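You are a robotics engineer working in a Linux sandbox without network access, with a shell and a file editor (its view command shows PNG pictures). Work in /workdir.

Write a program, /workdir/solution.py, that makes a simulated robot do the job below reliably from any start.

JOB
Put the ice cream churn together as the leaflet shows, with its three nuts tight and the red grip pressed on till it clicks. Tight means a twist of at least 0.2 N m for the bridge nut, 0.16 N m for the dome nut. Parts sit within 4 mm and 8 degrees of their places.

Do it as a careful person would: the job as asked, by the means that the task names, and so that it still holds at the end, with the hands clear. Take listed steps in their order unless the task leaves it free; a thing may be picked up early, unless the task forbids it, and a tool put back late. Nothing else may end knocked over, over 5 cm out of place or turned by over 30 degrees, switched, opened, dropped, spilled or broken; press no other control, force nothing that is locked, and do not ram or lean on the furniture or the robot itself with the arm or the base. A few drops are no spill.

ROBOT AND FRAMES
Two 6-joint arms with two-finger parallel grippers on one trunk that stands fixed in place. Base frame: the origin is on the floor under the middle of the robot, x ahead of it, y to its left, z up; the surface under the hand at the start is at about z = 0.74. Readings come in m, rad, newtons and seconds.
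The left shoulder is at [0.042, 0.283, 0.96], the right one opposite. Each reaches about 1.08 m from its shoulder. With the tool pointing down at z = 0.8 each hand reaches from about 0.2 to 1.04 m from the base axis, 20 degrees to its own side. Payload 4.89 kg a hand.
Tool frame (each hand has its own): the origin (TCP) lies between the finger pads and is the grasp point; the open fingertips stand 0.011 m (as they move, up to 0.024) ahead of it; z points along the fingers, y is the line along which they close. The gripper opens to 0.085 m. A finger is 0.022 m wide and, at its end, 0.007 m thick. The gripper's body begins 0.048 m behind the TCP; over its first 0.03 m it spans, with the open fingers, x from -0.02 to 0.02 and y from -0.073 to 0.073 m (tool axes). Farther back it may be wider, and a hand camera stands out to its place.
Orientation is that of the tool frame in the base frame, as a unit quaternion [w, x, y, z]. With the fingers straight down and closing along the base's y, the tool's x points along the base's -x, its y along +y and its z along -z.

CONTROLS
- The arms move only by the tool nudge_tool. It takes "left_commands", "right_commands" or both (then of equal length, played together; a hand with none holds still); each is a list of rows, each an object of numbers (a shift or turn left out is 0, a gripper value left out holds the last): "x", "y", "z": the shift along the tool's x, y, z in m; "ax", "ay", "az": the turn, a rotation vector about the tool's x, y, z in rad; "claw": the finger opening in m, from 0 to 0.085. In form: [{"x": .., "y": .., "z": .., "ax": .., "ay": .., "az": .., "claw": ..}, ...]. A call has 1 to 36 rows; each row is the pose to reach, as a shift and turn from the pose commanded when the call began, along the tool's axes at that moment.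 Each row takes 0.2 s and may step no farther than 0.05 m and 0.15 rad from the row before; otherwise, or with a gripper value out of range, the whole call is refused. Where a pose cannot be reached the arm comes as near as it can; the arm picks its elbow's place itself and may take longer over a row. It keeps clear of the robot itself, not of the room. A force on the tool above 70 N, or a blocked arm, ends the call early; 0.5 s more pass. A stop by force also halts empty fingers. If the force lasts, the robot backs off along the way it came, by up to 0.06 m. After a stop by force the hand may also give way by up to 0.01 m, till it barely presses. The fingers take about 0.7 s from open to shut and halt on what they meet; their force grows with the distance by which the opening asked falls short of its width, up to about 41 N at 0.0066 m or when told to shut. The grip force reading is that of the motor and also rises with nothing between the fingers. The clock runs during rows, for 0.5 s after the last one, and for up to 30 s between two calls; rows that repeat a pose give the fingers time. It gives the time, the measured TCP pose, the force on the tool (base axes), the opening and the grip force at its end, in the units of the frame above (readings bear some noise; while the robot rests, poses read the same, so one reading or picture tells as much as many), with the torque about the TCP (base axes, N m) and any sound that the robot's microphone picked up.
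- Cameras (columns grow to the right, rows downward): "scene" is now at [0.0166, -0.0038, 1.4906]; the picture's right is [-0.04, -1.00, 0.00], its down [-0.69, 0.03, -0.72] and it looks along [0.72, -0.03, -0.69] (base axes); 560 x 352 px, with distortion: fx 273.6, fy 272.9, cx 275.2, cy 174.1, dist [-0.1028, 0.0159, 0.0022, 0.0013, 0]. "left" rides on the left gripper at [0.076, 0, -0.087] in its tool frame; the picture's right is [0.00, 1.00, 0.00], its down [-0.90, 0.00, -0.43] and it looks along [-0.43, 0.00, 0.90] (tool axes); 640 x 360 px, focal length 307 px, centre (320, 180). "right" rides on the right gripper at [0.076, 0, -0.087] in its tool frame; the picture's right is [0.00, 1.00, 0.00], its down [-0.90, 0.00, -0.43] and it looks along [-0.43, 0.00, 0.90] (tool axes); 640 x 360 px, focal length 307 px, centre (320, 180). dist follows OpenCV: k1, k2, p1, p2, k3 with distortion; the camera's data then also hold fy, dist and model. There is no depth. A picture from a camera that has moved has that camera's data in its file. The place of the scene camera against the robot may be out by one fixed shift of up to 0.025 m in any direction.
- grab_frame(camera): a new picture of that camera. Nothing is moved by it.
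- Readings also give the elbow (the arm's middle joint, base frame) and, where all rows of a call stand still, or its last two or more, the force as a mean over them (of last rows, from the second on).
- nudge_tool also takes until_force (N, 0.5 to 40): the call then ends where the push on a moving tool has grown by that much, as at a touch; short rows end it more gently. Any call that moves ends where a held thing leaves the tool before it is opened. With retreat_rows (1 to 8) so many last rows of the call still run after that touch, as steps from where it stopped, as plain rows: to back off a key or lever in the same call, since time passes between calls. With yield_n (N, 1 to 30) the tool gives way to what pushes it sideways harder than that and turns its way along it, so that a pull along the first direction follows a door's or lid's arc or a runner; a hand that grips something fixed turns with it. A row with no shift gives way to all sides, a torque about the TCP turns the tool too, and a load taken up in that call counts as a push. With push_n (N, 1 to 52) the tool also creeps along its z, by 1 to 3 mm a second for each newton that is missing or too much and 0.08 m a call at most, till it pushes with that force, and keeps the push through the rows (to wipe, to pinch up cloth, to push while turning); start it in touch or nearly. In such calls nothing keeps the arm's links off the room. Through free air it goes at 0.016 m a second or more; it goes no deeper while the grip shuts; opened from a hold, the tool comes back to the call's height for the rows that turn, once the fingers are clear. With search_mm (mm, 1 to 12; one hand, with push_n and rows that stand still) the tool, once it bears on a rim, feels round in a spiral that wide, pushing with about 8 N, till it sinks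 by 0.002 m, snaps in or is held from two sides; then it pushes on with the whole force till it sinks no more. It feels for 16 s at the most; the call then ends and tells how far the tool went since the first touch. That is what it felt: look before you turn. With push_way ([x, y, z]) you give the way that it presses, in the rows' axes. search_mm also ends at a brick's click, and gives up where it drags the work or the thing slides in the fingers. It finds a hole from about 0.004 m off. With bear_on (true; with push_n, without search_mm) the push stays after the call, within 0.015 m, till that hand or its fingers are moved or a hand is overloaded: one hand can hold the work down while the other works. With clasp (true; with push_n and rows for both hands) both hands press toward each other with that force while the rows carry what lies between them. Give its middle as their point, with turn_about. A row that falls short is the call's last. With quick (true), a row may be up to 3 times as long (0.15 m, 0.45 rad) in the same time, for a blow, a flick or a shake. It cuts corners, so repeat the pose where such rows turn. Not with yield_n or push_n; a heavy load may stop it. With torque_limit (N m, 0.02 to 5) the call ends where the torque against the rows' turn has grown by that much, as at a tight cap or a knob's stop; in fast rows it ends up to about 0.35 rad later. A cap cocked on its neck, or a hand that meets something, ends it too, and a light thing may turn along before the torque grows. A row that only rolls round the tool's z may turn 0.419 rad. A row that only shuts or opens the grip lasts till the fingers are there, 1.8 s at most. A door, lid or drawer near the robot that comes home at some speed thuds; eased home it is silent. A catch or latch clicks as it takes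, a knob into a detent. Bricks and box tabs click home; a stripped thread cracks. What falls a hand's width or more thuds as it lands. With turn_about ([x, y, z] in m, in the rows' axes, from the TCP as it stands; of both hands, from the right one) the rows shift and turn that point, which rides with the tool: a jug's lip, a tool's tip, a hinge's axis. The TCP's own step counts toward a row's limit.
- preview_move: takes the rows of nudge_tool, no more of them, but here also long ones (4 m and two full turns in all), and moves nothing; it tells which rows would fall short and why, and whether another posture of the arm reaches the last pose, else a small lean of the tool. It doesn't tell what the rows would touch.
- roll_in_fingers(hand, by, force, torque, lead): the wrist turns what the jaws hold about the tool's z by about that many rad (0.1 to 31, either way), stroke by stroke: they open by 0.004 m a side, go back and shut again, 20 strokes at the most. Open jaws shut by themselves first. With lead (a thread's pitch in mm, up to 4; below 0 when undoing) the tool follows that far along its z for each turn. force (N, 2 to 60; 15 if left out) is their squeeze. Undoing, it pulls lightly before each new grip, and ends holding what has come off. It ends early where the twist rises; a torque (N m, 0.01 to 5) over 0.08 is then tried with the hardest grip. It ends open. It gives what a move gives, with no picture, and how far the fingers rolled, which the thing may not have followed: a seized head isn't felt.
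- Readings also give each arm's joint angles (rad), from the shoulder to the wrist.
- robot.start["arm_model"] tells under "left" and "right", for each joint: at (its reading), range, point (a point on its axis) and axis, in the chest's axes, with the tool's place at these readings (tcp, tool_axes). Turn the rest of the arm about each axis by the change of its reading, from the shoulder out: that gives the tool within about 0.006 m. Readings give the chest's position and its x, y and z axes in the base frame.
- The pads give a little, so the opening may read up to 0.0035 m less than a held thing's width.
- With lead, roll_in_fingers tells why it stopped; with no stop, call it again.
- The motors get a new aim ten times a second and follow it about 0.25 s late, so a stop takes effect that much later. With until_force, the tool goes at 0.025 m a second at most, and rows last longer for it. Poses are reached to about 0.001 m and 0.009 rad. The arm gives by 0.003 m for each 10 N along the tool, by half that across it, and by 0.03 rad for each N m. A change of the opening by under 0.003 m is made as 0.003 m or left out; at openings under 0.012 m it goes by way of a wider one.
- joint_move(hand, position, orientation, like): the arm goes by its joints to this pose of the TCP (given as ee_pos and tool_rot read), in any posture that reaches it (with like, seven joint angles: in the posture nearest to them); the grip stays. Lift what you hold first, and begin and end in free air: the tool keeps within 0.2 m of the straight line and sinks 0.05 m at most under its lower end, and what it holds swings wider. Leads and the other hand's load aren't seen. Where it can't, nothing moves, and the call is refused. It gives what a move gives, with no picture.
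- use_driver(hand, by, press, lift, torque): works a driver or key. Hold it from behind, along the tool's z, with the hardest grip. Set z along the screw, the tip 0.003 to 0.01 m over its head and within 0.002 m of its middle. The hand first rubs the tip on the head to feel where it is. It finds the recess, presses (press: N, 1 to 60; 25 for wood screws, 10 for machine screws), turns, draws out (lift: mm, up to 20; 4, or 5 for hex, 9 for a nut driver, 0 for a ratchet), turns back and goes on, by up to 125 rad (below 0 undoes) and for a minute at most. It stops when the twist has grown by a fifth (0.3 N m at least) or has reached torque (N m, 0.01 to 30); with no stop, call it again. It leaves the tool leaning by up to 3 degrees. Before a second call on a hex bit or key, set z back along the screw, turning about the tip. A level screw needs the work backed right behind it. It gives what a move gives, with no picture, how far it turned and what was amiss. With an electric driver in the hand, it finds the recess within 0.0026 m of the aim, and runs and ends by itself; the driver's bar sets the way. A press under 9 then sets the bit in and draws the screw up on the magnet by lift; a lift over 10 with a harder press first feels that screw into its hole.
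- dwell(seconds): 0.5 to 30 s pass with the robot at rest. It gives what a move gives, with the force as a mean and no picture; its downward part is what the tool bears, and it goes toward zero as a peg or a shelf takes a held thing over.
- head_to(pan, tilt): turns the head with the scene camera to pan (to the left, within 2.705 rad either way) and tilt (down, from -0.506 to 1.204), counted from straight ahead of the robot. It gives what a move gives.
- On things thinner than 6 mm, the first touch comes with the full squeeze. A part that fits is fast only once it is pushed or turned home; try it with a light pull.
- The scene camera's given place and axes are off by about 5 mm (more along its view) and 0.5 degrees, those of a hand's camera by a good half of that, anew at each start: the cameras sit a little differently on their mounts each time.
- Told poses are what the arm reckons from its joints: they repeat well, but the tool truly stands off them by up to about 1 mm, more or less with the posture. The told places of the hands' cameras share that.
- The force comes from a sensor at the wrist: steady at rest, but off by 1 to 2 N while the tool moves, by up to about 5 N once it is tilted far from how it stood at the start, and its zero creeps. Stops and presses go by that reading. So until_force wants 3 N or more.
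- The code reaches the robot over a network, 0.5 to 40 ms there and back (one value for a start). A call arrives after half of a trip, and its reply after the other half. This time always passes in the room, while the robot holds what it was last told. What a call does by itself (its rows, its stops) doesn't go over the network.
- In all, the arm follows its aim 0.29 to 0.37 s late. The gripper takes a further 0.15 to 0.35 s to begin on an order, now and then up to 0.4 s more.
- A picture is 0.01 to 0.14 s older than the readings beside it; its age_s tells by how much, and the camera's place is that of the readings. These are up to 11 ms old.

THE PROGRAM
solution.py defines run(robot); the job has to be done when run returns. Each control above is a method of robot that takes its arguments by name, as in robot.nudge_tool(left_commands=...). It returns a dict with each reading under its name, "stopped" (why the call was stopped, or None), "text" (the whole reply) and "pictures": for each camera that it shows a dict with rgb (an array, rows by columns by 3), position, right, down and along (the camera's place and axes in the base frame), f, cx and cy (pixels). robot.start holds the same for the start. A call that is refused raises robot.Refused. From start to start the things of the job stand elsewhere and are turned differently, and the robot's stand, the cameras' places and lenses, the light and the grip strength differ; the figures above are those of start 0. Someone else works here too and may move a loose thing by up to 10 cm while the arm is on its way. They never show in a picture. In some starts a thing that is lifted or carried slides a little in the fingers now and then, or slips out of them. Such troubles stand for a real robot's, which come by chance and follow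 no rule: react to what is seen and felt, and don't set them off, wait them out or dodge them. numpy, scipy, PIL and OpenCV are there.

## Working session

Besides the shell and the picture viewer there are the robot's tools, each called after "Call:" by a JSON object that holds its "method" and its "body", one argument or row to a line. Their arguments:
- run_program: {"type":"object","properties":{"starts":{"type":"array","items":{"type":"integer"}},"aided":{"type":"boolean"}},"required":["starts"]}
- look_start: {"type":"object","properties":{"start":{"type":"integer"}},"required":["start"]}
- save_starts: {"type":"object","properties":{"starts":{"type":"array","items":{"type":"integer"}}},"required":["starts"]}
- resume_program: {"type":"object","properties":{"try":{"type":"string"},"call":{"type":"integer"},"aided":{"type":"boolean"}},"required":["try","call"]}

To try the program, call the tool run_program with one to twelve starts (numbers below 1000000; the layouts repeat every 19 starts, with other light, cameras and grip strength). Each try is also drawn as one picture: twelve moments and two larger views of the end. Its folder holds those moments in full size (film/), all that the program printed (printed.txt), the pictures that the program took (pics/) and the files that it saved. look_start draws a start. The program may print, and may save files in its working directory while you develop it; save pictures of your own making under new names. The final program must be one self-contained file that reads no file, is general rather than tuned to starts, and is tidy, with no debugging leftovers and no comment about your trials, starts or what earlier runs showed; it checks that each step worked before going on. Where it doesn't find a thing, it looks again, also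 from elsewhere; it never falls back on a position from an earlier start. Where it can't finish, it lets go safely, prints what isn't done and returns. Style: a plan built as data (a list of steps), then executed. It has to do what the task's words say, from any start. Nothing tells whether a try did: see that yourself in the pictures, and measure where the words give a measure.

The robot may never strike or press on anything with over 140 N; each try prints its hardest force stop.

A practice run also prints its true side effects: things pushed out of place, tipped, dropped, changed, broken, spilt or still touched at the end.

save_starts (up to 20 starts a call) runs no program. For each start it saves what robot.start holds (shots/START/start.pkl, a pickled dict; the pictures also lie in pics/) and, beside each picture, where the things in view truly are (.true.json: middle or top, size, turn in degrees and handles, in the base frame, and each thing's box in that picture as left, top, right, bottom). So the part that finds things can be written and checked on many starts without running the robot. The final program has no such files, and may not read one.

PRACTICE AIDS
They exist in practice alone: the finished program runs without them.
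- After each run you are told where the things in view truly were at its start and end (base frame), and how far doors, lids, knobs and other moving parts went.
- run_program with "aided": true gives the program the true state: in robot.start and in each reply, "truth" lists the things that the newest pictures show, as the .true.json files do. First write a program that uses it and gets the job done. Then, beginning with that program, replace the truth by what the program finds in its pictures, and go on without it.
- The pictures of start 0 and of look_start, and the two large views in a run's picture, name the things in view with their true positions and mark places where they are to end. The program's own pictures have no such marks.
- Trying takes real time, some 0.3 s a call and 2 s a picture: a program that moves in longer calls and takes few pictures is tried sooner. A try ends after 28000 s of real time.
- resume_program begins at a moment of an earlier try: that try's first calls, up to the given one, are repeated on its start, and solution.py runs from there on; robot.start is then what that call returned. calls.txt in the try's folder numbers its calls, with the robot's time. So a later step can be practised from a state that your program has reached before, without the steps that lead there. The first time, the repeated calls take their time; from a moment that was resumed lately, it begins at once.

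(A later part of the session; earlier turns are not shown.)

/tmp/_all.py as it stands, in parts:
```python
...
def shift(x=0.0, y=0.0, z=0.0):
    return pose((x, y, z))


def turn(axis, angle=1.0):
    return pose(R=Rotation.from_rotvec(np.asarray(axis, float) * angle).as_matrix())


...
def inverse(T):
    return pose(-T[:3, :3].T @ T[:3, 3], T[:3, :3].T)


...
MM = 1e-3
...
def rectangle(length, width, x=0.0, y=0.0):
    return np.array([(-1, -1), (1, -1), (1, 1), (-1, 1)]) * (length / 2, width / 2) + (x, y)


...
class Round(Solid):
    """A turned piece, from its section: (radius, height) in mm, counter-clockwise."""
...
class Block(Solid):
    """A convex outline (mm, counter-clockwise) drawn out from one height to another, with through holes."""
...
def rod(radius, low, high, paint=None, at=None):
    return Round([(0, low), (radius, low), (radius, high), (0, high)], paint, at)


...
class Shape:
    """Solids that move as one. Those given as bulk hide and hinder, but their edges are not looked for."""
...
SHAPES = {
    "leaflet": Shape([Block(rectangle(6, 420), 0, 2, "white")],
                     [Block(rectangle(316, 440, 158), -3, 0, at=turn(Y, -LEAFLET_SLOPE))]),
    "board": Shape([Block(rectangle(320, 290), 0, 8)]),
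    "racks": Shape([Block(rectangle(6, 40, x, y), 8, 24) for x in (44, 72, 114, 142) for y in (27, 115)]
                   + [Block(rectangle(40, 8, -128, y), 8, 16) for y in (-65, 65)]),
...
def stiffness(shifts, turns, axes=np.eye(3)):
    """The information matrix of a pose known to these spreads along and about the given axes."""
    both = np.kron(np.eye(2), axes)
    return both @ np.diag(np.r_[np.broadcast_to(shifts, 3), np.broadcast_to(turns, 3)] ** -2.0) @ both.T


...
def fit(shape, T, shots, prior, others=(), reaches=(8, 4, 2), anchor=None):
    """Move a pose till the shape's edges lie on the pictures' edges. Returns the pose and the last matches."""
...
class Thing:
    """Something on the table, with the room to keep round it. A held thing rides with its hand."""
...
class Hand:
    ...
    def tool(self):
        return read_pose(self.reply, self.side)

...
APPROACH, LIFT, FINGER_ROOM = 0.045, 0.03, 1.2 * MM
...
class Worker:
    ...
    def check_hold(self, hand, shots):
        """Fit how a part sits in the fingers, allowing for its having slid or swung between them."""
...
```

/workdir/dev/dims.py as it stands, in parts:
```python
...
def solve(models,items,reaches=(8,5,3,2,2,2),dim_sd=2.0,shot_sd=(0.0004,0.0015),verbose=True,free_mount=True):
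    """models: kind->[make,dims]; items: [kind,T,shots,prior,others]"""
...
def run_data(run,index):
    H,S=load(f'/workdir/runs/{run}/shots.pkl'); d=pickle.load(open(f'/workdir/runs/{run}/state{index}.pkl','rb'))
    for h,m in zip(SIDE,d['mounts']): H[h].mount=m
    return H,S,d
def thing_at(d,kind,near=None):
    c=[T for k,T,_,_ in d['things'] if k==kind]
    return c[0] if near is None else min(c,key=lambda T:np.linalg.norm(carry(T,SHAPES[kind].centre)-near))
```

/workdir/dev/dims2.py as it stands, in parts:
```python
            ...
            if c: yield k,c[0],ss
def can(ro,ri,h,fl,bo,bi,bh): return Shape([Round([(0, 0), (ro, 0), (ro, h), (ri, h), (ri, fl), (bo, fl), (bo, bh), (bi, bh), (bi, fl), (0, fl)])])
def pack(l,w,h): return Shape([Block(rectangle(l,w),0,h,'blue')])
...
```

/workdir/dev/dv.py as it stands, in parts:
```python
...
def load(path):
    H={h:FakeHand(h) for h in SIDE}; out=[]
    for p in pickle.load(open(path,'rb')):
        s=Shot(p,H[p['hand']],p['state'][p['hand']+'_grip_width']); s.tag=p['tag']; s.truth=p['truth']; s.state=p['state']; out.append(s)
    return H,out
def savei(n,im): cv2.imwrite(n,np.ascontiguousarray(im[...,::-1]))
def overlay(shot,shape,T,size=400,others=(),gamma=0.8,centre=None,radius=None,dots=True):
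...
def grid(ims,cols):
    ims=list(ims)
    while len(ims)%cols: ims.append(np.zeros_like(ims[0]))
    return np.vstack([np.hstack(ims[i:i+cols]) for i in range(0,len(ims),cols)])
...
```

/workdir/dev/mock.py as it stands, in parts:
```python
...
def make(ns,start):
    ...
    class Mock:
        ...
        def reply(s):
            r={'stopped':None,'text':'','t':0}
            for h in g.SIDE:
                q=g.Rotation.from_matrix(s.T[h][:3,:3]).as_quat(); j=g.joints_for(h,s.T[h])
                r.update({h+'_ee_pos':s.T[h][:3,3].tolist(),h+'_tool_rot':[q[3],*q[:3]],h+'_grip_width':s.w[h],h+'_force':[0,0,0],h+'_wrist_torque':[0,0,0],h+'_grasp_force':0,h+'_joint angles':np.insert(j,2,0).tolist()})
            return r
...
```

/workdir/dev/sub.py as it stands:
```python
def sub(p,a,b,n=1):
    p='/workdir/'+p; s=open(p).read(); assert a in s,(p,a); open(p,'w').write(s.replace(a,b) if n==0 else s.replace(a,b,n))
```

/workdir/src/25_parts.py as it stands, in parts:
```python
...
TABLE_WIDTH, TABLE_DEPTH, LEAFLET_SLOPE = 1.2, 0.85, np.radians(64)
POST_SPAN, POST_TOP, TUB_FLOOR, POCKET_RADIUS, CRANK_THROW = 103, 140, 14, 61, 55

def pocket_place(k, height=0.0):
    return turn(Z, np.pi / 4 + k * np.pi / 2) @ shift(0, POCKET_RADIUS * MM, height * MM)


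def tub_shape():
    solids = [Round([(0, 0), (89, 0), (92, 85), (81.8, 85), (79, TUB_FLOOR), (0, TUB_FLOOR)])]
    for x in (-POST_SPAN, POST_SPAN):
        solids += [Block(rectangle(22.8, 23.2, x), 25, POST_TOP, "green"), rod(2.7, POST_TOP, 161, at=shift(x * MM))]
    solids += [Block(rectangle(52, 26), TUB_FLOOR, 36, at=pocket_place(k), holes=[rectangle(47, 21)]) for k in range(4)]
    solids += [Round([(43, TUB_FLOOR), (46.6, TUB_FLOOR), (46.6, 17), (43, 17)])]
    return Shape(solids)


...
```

```bash
cd /workdir && grep -E "can" runs/011_start22/log.txt | cut -c1-200; grep -A3 "seat tub" runs/011_start22/log.txt | head -5| cut -c1-200; sed -n '/== 2/,/== 3/p' runs/011_start26/log.txt | grep -vE "^left|^right" | cut -c1-200;  cat > /tmp/a.py <<'E'
exec(open('/workdir/dev/dims.py').read())
ims=[]
for r in ('011_start0','011_start26'):
    H,S,d=run_data(r,2); ss=[s for s in S if s.tag=='can']
    tub=thing_at(d,'tub')
    ims+=[overlay(s,SHAPES['tub'],tub,520,centre=(0,0,.02),radius=.06,gamma=.5,dots=k==0) for s in ss[3:5] for k in (0,)]
    ims+=[cv2.resize((255*(ss[4].rgb[:,140:500]/255.)**.6).astype(np.uint8),(520,520))]
savei('v/a.png',grid(ims,3))
E
python3 /tmp/a.py
```

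```text
[18] found can 0.6
[47] == 2 can t 181
[52] locate can 0.69 0.68 [0.8612 0.2348 0.7977] 0 0.7477
[54] pregrasp can 0.55 [ 0.3  0.1  0.1  1.7 -3.5  1.4]
[63] hold can 0.68 [-0.4  1.  -0.3 -0.7  0.7 -0.7] 0.68
[69] fitted can 0.65 [-0.5 -0.1  0.5  1.3  5.4  1.3]
[63] seat tub 0.51 [ 0.3 -0.4  0.2 -2.2  0.2  3.7] [ 0.6984 -0.0237  0.7397]
[65] lag [ 0.4  0.3  0.2 -3.   2.3  4.6]
[66] lowered row 27 (left): F 0.6 [-0.1  0.3 -0.1 -2.   2.9  5.6] [ 0.1 -0.5 -1.8]
[69] fitted can 0.65 [-0.5 -0.1  0.5  1.3  5.4  1.3]
--
[46] == 2 can t 179
[50] locate can 0.61 0.61 [0.9419 0.1968 0.7972] 0 0.7472
[50] move left 0.0 [15, 15]
[52] pregrasp can 0.59 [ 0.4 -0.7 -0.2 -3.4 -2.8  0. ]
[55] gripped None 5.6 3.4 [-0.2 -0.2 -0.2  7.4  2.4  0.3] [-1.  -1.4  0.6]
[62] hold can 0.67 [-1.7 -0.3 -0.7 13.  -6.5 19.9] 0.66
[62] seat tub 0.5 [-0.4 -0.2 -0.1 -0.6  2.5 -1.4] [ 0.6968 -0.0533  0.7389]
[64] lag [ 0.5  0.5 -0.   5.4 -2.3  4.7]
[65] lowered row 23 (left): F 6.4 [0.4 0.3 0.1 3.7 2.7 4.7] [-0.4 -1.3 -2.2]
[66] felt None t: 181.3
[69] fitted can 0.75 [-0.1  1.3  0.4 -0.8  0.9 -0.4]
[69] == 3 pack t 267
```

View /workdir/v/a.png

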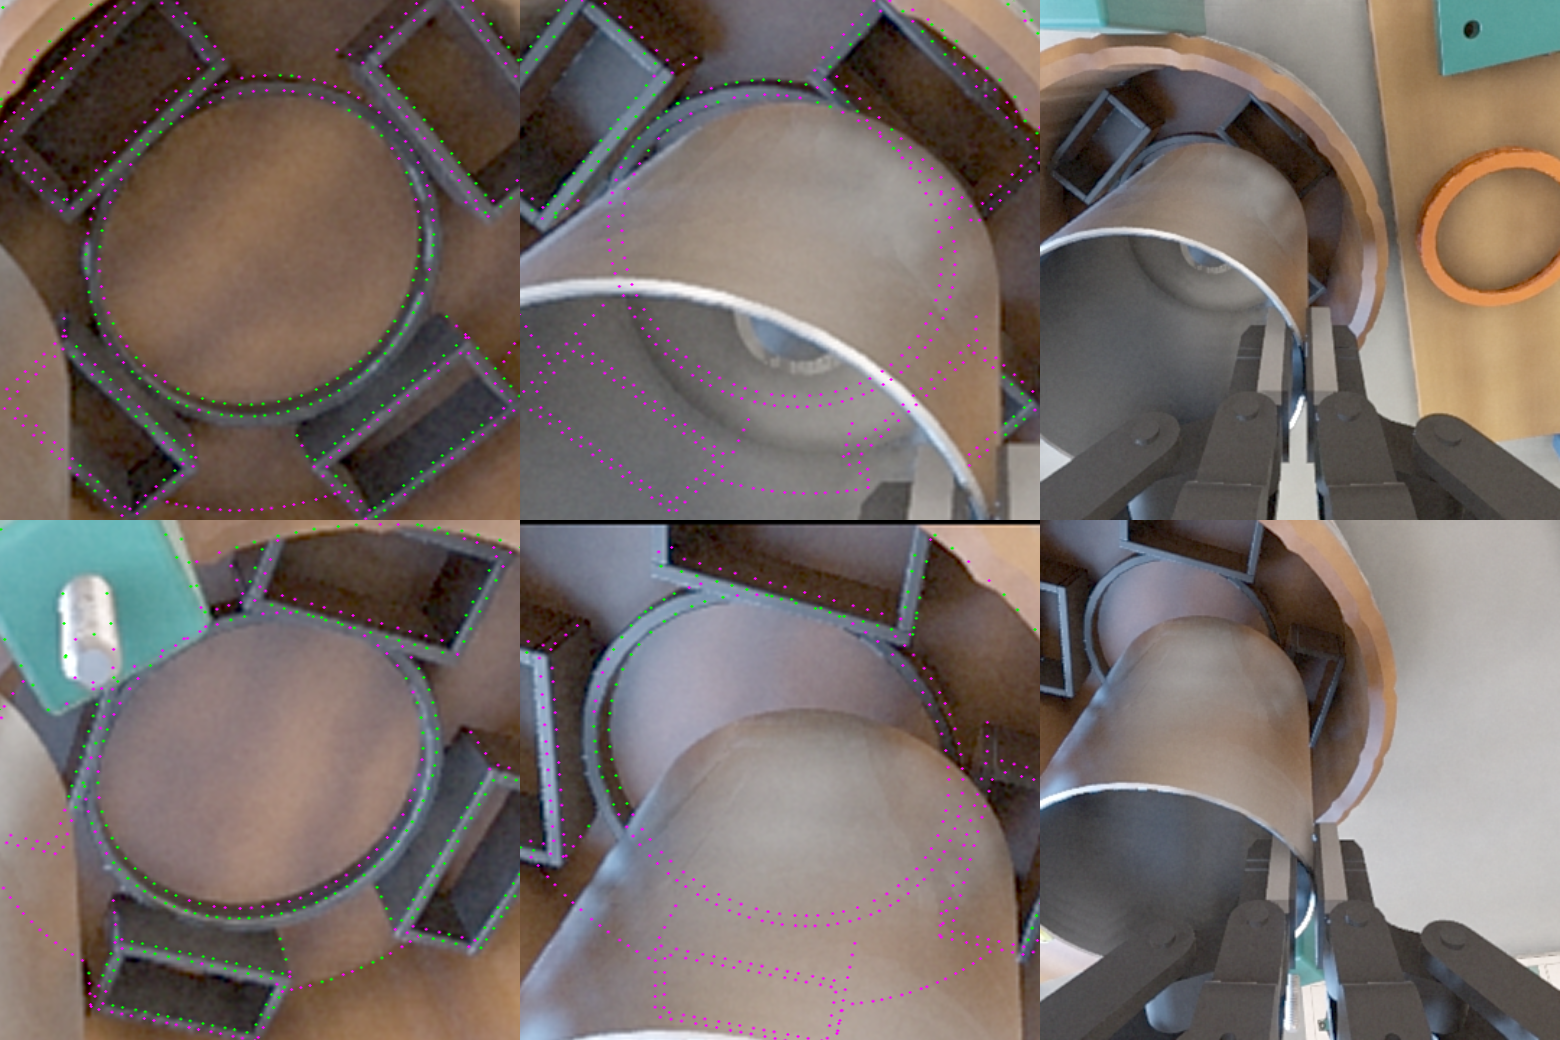

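```bash
cd /workdir && cat > /tmp/a.py <<'E'
exec(open('/workdir/dev/dims.py').read())
def tub(r0,r1,h,r2,r3,px,py,span,top,sr,sh,pl,pw,il,iw,ph,pr,a,b,rh):
    F=14
    solids = [Round([(0, 0), (r0, 0), (r1, h), (r2, h), (r3, F), (0, F)])]
    for x in (-span, span):
        solids += [Block(rectangle(px, py, x), 25, top, "green"), rod(sr, top, sh, at=shift(x * MM))]
    solids += [Block(rectangle(pl, pw), F, ph, at=turn(Z, np.pi / 4 + k * np.pi / 2) @ shift(0, pr * MM), holes=[rectangle(il, iw)]) for k in range(4)]
    solids += [Round([(a, F), (b, F), (b, rh), (a, rh)])]
    return Shape(solids)
M={'tub':[tub,dict(r0=89,r1=92,h=85,r2=81.8,r3=79,px=22.8,py=23.2,span=103,top=140,sr=2.7,sh=161,pl=51.5,pw=25.5,il=47.5,iw=21.5,ph=40,pr=60.5,a=43.6,b=46,rh=20)]}
items=[]
for r in ('011_start0','011_start26','011_start22'):
    H,S,d=run_data(r,2); ss=[s for s in S if s.tag=='tub'][-6:]+[s for s in S if s.tag=='can'][3:4]
    T=thing_at(d,'tub'); T[2,3]=.74
    items.append(['tub',T,ss,stiffness((.002,.002,.0001),(.0003,.0003,.01))])
solve(M,items,reaches=(4,3,2,2,1.5,1.5))
sh=tub(**M['tub'][1])
for it in items: print(it[1][:3,3]*1e3)
ims=[overlay(it[2][k],sh,it[1],520,centre=(0,0,.02),radius=.085,gamma=.5) for it in items[:2] for k in (1,4,6)]
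savei('v/a.png',grid(ims,3))
E
time python3 /tmp/a.py
```

```text
tub r0=89.20(0.09) r1=91.90(0.06) h=84.98(0.14) r2=81.70(0.05) r3=78.84(0.07) px=23.32(0.06) py=22.25(0.07) span=102.70(0.06) top=139.56(0.14) sr=2.64(0.05) sh=160.72(0.18) pl=51.79(0.09) pw=25.90(0.06) il=45.67(0.09) iw=19.65(0.06) ph=39.74(0.16) pr=59.82(0.04) a=45.18(0.05) b=45.23(0.05) rh=18.66(0.19)
left [ 0.422  1.131 -0.542  6.831  0.763  1.947] [0.081 0.146 0.084 0.825 0.95  1.157]
right [ 0.283  0.061 -0.373 -3.886  1.277  1.667] [0.084 0.154 0.087 0.887 1.024 1.183]
left [ 1.932 -1.182 -5.592  3.351 -0.417  1.144] [0.083 0.132 0.084 0.785 0.925 1.017]
right [ 1.291  4.824 -5.587 -0.428  2.806 -4.171] [0.096 0.143 0.099 0.906 1.09  1.083]
left [-1.676  0.156  1.799  1.091  1.993 -1.73 ] [0.075 0.13  0.079 0.78  0.929 1.047]
right [-0.344 -1.317 -4.15  -4.933  1.493 -4.653] [0.093 0.142 0.093 0.896 1.074 1.07 ]
shot rms [0.289 0.262 0.401 1.055 0.893 0.913] agree 0.6227926017769069
[698.051  64.169 740.104]
[697.716 -53.071 739.872]
[698.301 -23.389 739.992]
real	0m16.941s
user	0m20.109s
sys	0m0.413s
```

View /workdir/v/a.png

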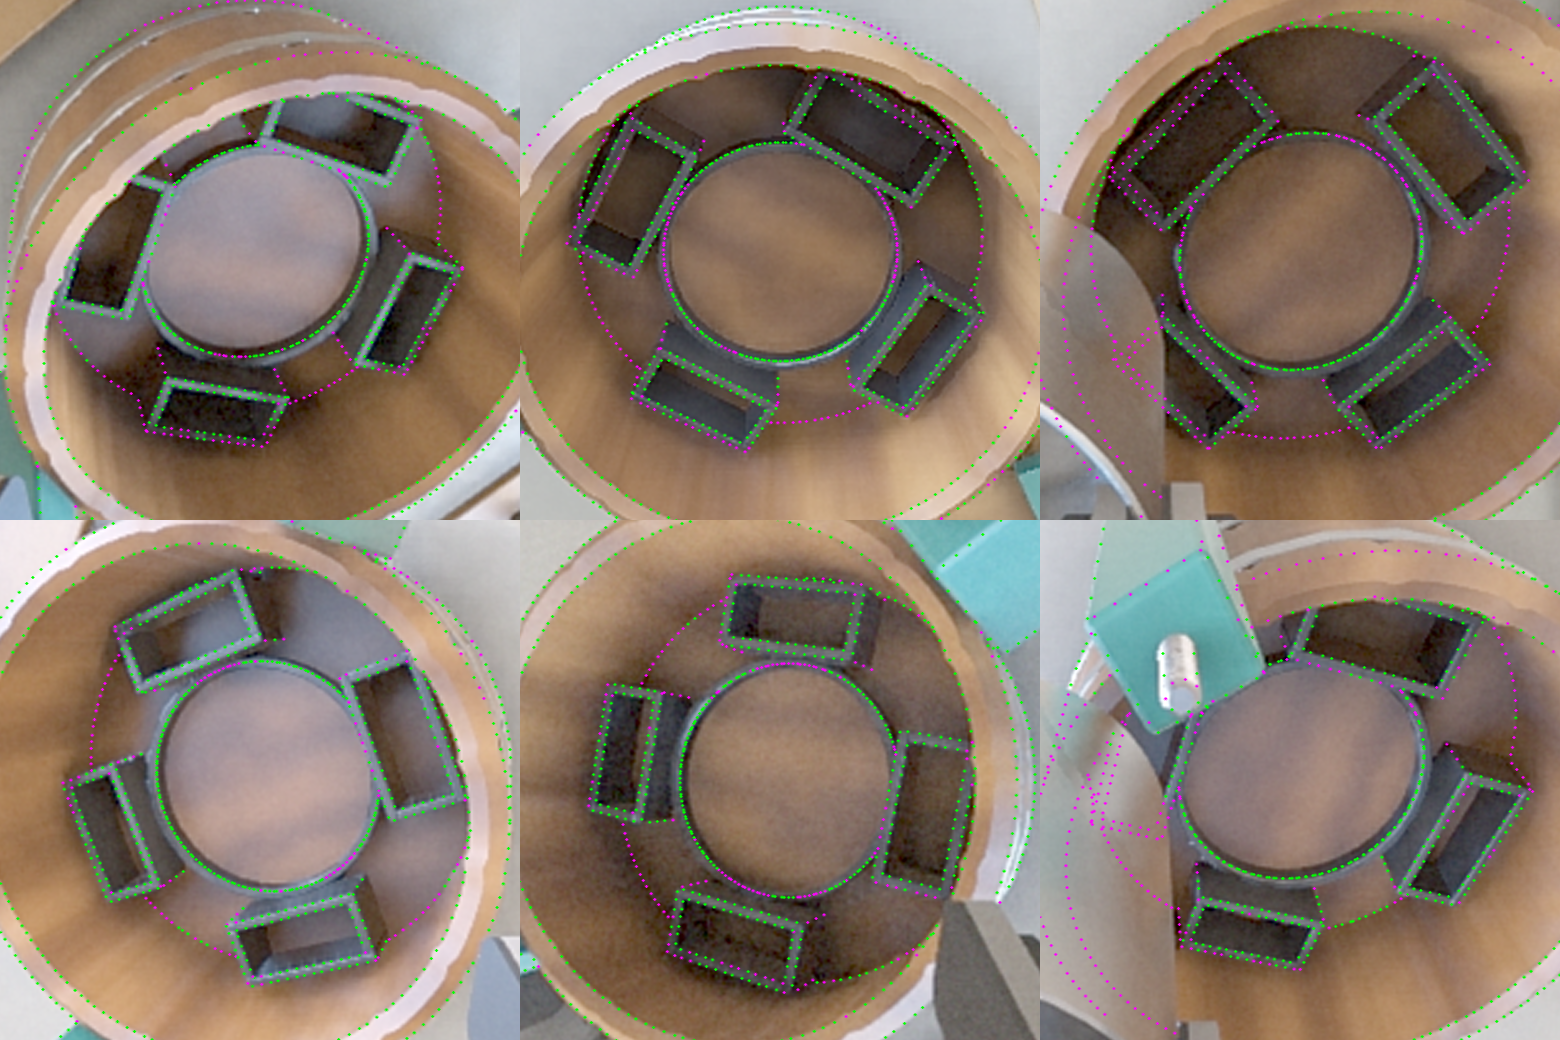

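```bash
cd /workdir && python3 - <<'E'
exec(open('/workdir/dev/sub.py').read())
sub('src/25_parts.py','103, 140, 14, 61, 55','103, 140, 14, 60, 55')
sub('src/25_parts.py','rectangle(22.8, 23.2, x)','rectangle(23.2, 22.4, x)')
sub('src/25_parts.py','TUB_FLOOR, 36, at=pocket_place(k), holes=[rectangle(47, 21)]','TUB_FLOOR, 40, at=pocket_place(k), holes=[rectangle(45.8, 19.8)]')
sub('src/25_parts.py','[(43, TUB_FLOOR), (46.6, TUB_FLOOR), (46.6, 17), (43, 17)]','[(43, TUB_FLOOR), (46, TUB_FLOOR), (46, 20), (43, 20)]')
sub('src/25_parts.py','(0, 0), (89, 0), (92, 85), (81.8, 85), (79, TUB_FLOOR)','(0, 0), (89.2, 0), (92, 85), (81.8, 85), (79, TUB_FLOOR)')
E
cat > dev/dims3.py <<'E'
exec(open('/workdir/dev/dims.py').read())
src=open('/workdir/dev/dims2.py').read(); exec(src[src.index('def can('):src.index('M={')])
def held_items(run,index,kind,shape=None):
    """close views at rest + in-hand views of one step"""
    H,S,d=run_data(run,index); raw=pickle.load(open(f'/workdir/runs/{run}/shots.pkl','rb'))
    nxt=pickle.load(open(f'/workdir/runs/{run}/state{index+1}.pkl','rb'))['call']
    ss=[s for s,p in zip(S,raw) if d['call']<p['call']<=nxt]; shape=shape or SHAPES[kind]
    i=next(i for i,s in enumerate(ss) if s.state[s.hand.side+'_grasp_force']>15); rest=ss[i-3:i]
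    c=(rest[-1].tool@shift(z=APPROACH))[:3,3]; T=thing_at(d,kind,c)
    T=fit(shape,T,rest,stiffness(.003,(.001,.001,.1)),(),(6,3,2))[0]
    hold=inverse(rest[-1].tool@shift(z=APPROACH))@T
    held=ss[i:i+2]
    class Hd: pass
    h=Hd(); h.load=Thing(kind,T,shape=shape); h.hold=hold; h.random=np.random.default_rng(0); h.tool=np.eye(4)
    Worker.check_hold(None,h,held)
    return [[kind,T,rest,stiffness((.002,.002,.0005),(.001,.001,.02))]]+[[kind,s.tool@h.hold,[s],stiffness(.001,.01)] for s in held]
def log(*a): pass
E
cat > /tmp/a.py <<'E'
exec(open('/workdir/dev/dims3.py').read())
def lid(b,sp,h0,ro,h1,kr,h2): return Shape([Round([(b, 0), (sp, 0), (sp, h0), (ro, h0), (ro, h1), (kr, h1), (kr, h2), (b, h2)], "white")])
M={'can':[can,dict(ro=41.9,ri=40.1,h=100,fl=4,bo=10.5,bi=5.4,bh=13)],
 'dasher':[dasher,dict(W=72,t=4,z0=15.5,z1=25.5,z2=73,z3=83,bar=9,r=5,h1=157,sq=7,h2=167.5,sr=2.3,h3=177)],
 'lid':[lid,dict(b=5.5,sp=37,h0=4,ro=45,h1=9,kr=13.8,h2=24.5)]}
ims=[]
for k,i in (('can',2),('dasher',7),('lid',9)):
    items=held_items('011_start0',i,k)+held_items('011_start26',i,k)
    m={k:M[k]}; solve(m,items,reaches=(3,2,2,1.5),free_mount=False,shot_sd=(.0003,.001),verbose=False); print(k,{a:round(float(b),2) for a,b in m[k][1].items()})
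    sh=m[k][0](**m[k][1])
    ims+=[overlay(it[2][-1],sh,it[1],520,gamma=.9,radius=sh.radius*.85) for it in (items[0],items[1],items[4])]
savei('v/a.png',grid(ims,3))
E
time python3 /tmp/a.py
```

```text
can {'ro': 42.15, 'ri': 40.5, 'h': 97.97, 'fl': 1.44, 'bo': 10.41, 'bi': 4.13, 'bh': 11.96}
dasher {'W': 71.95, 't': 3.78, 'z0': 15.41, 'z1': 25.82, 'z2': 72.73, 'z3': 83.02, 'bar': 8.65, 'r': 4.9, 'h1': 156.46, 'sq': 6.63, 'h2': 166.94, 'sr': 2.52, 'h3': 175.99}
lid {'b': 5.48, 'sp': 37.0, 'h0': 6.81, 'ro': 44.88, 'h1': 9.03, 'kr': 13.65, 'h2': 24.25}
real	0m13.681s
user	0m13.278s
sys	0m0.688s
```

View /workdir/v/a.png

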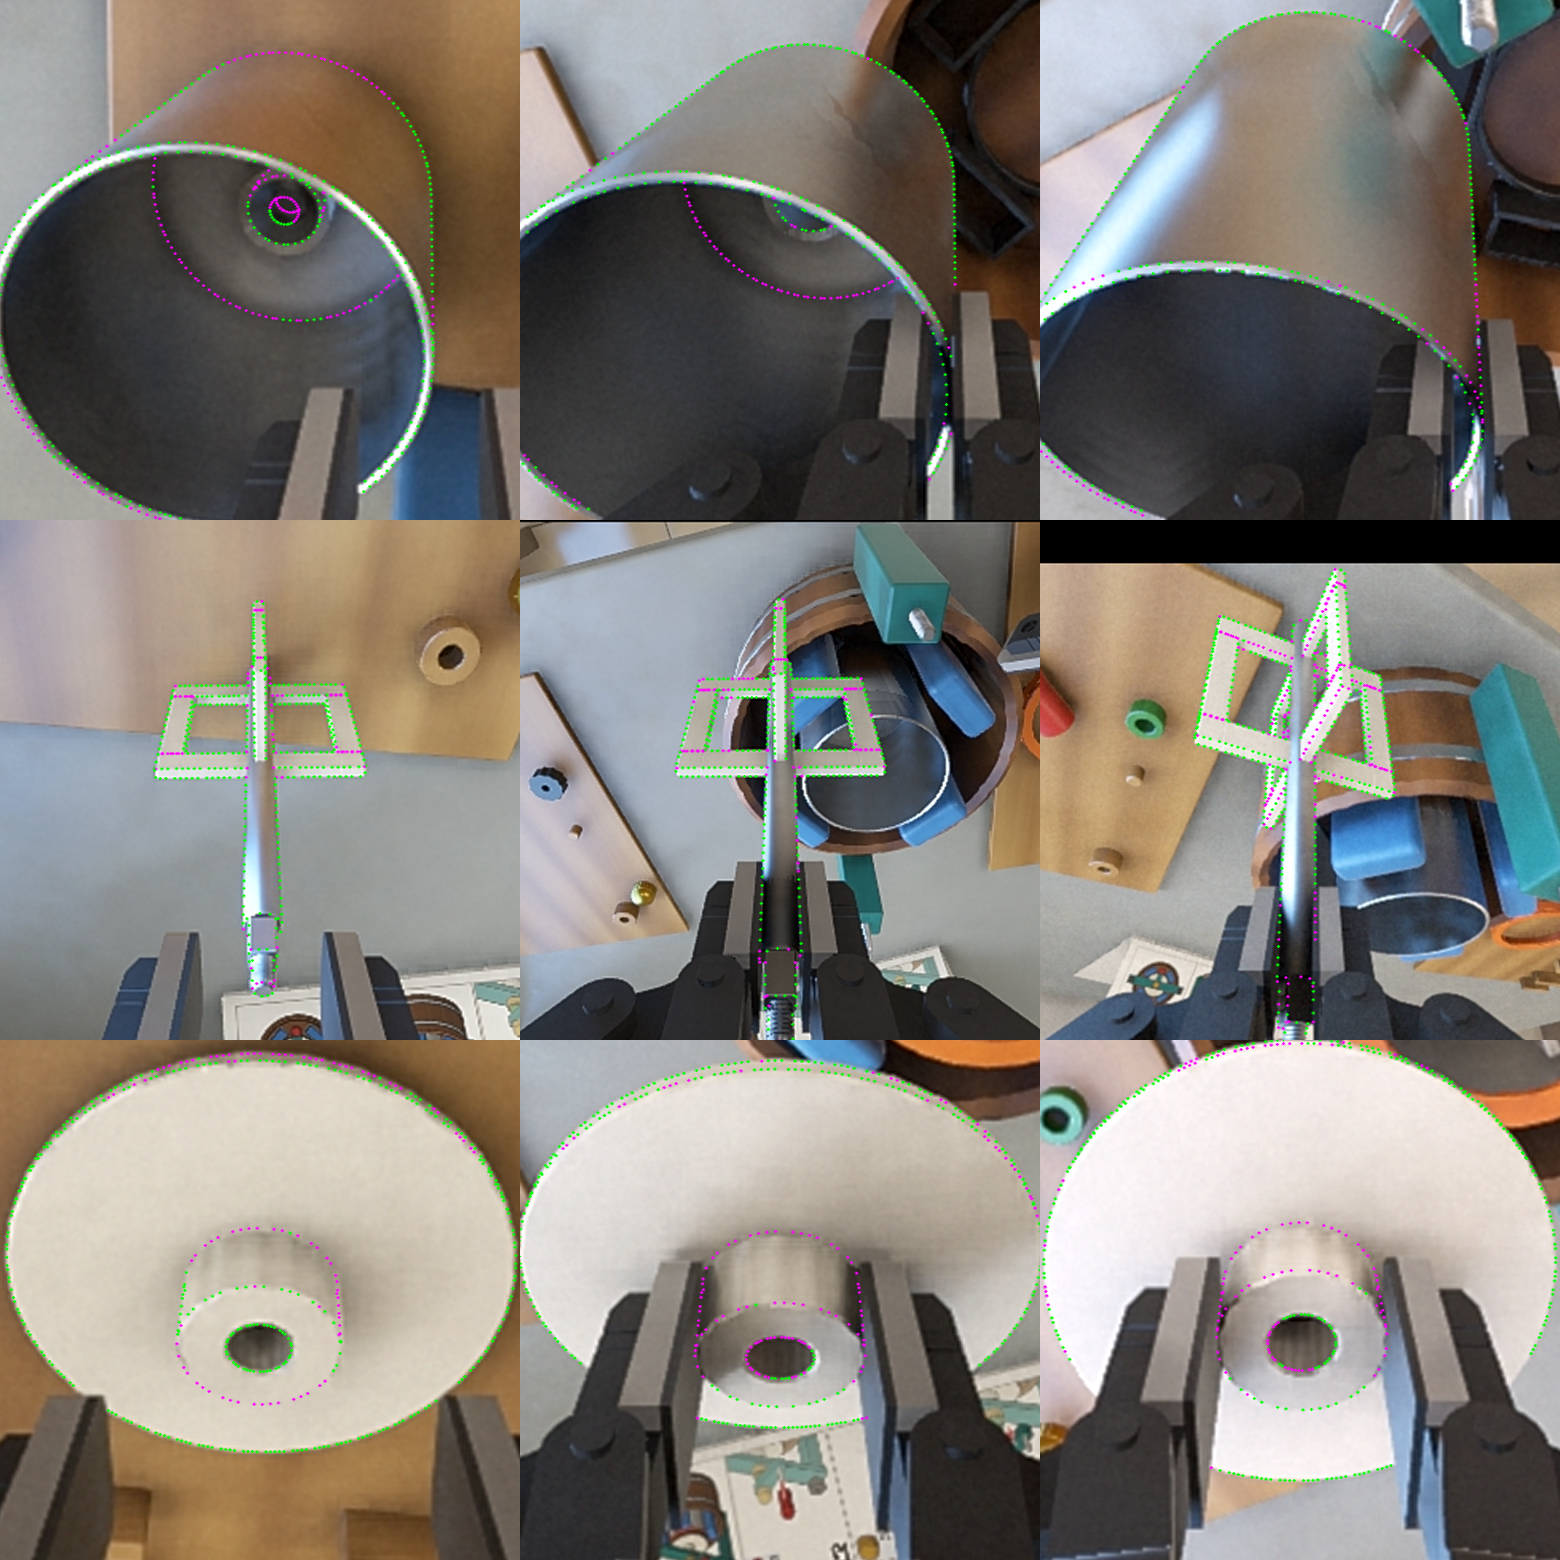

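```bash
cd /workdir && ls runs/00[2-5]*/pics/*.png | grep -v 000_ | tr '\n' ' ' | sed 's/runs\///g; s/\/pics//g' | cut -c1-1500; cat > /tmp/a.py <<'E'
import cv2,glob,numpy as np
fs=[f for f in sorted(glob.glob('/workdir/runs/00[2-5]*/pics/*.png')) if '000_' not in f]
sc=[]
for f in fs:
    im=cv2.imread(f); g=im.min(2); sc.append(((g>170).mean()*cv2.Canny(im,100,200).mean(),f))
sc.sort(reverse=True); print(sc[:6])
ims=[cv2.resize(cv2.imread(f),None,fx=1.3,fy=1.3,interpolation=cv2.INTER_CUBIC) for _,f in sc[:6]]
cv2.imwrite('/workdir/v/a.png',np.vstack([np.hstack(ims[i:i+2]) for i in (0,2,4)]))
E
python3 /tmp/a.py
```

```text
002_start10/005_right.png 002_start10/007_right.png 002_start10/009_right.png 002_start10/011_right.png 002_start10/013_right.png 002_start10/016_right.png 002_start10/018_right.png 003_start10/002_right.png 003_start10/004_right.png 003_start10/008_right.png 003_start10/012_right.png 003_start10/014_right.png 003_start10/016_right.png 003_start10/018_right.png 003_start10/021_right.png 003_start10/023_right.png 003_start10/025_left.png 003_start10/028_left.png 003_start10/031_left.png 003_start10/033_left.png 004_start10/007_left.png 004_start10/008_right.png 004_start10/010_left.png 004_start10/011_right.png 004_start10/014_left.png 004_start10/015_right.png 004_start10/017_left.png 004_start10/018_right.png 004_start10/021_left.png 004_start10/022_right.png 004_start10/026_left.png 004_start10/028_left.png 004_start10/031_left.png 004_start10/033_left.png 004_start10/036_left.png 004_start10/044_left.png 004_start10/047_left.png 004_start10/051_left.png 004_start10/055_left.png 004_start10/059_left.png 004_start10/063_left.png 004_start10/068_right.png 004_start10/071_right.png 004_start10/075_right.png 004_start10/079_right.png 004_start10/083_right.png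 004_start10/087_right.png 004_start10/092_right.png 
[(np.float64(7.917513129905418), '/workdir/runs/002_start10/pics/016_right.png'), (np.float64(7.090440560234917), '/workdir/runs/004_start10/pics/021_left.png'), (np.float64(6.875688790780527), '/workdir/runs/004_start10/pics/026_left.png'), (np.float64(6.782899276168258), '/workdir/runs/004_start10/pics/007_left.png'), (np.float64(6.353643511736834), '/workdir/runs/002_start10/pics/013_right.png'), (np.float64(5.86820107043231), '/workdir/runs/002_start10/pics/007_right.png')]
```

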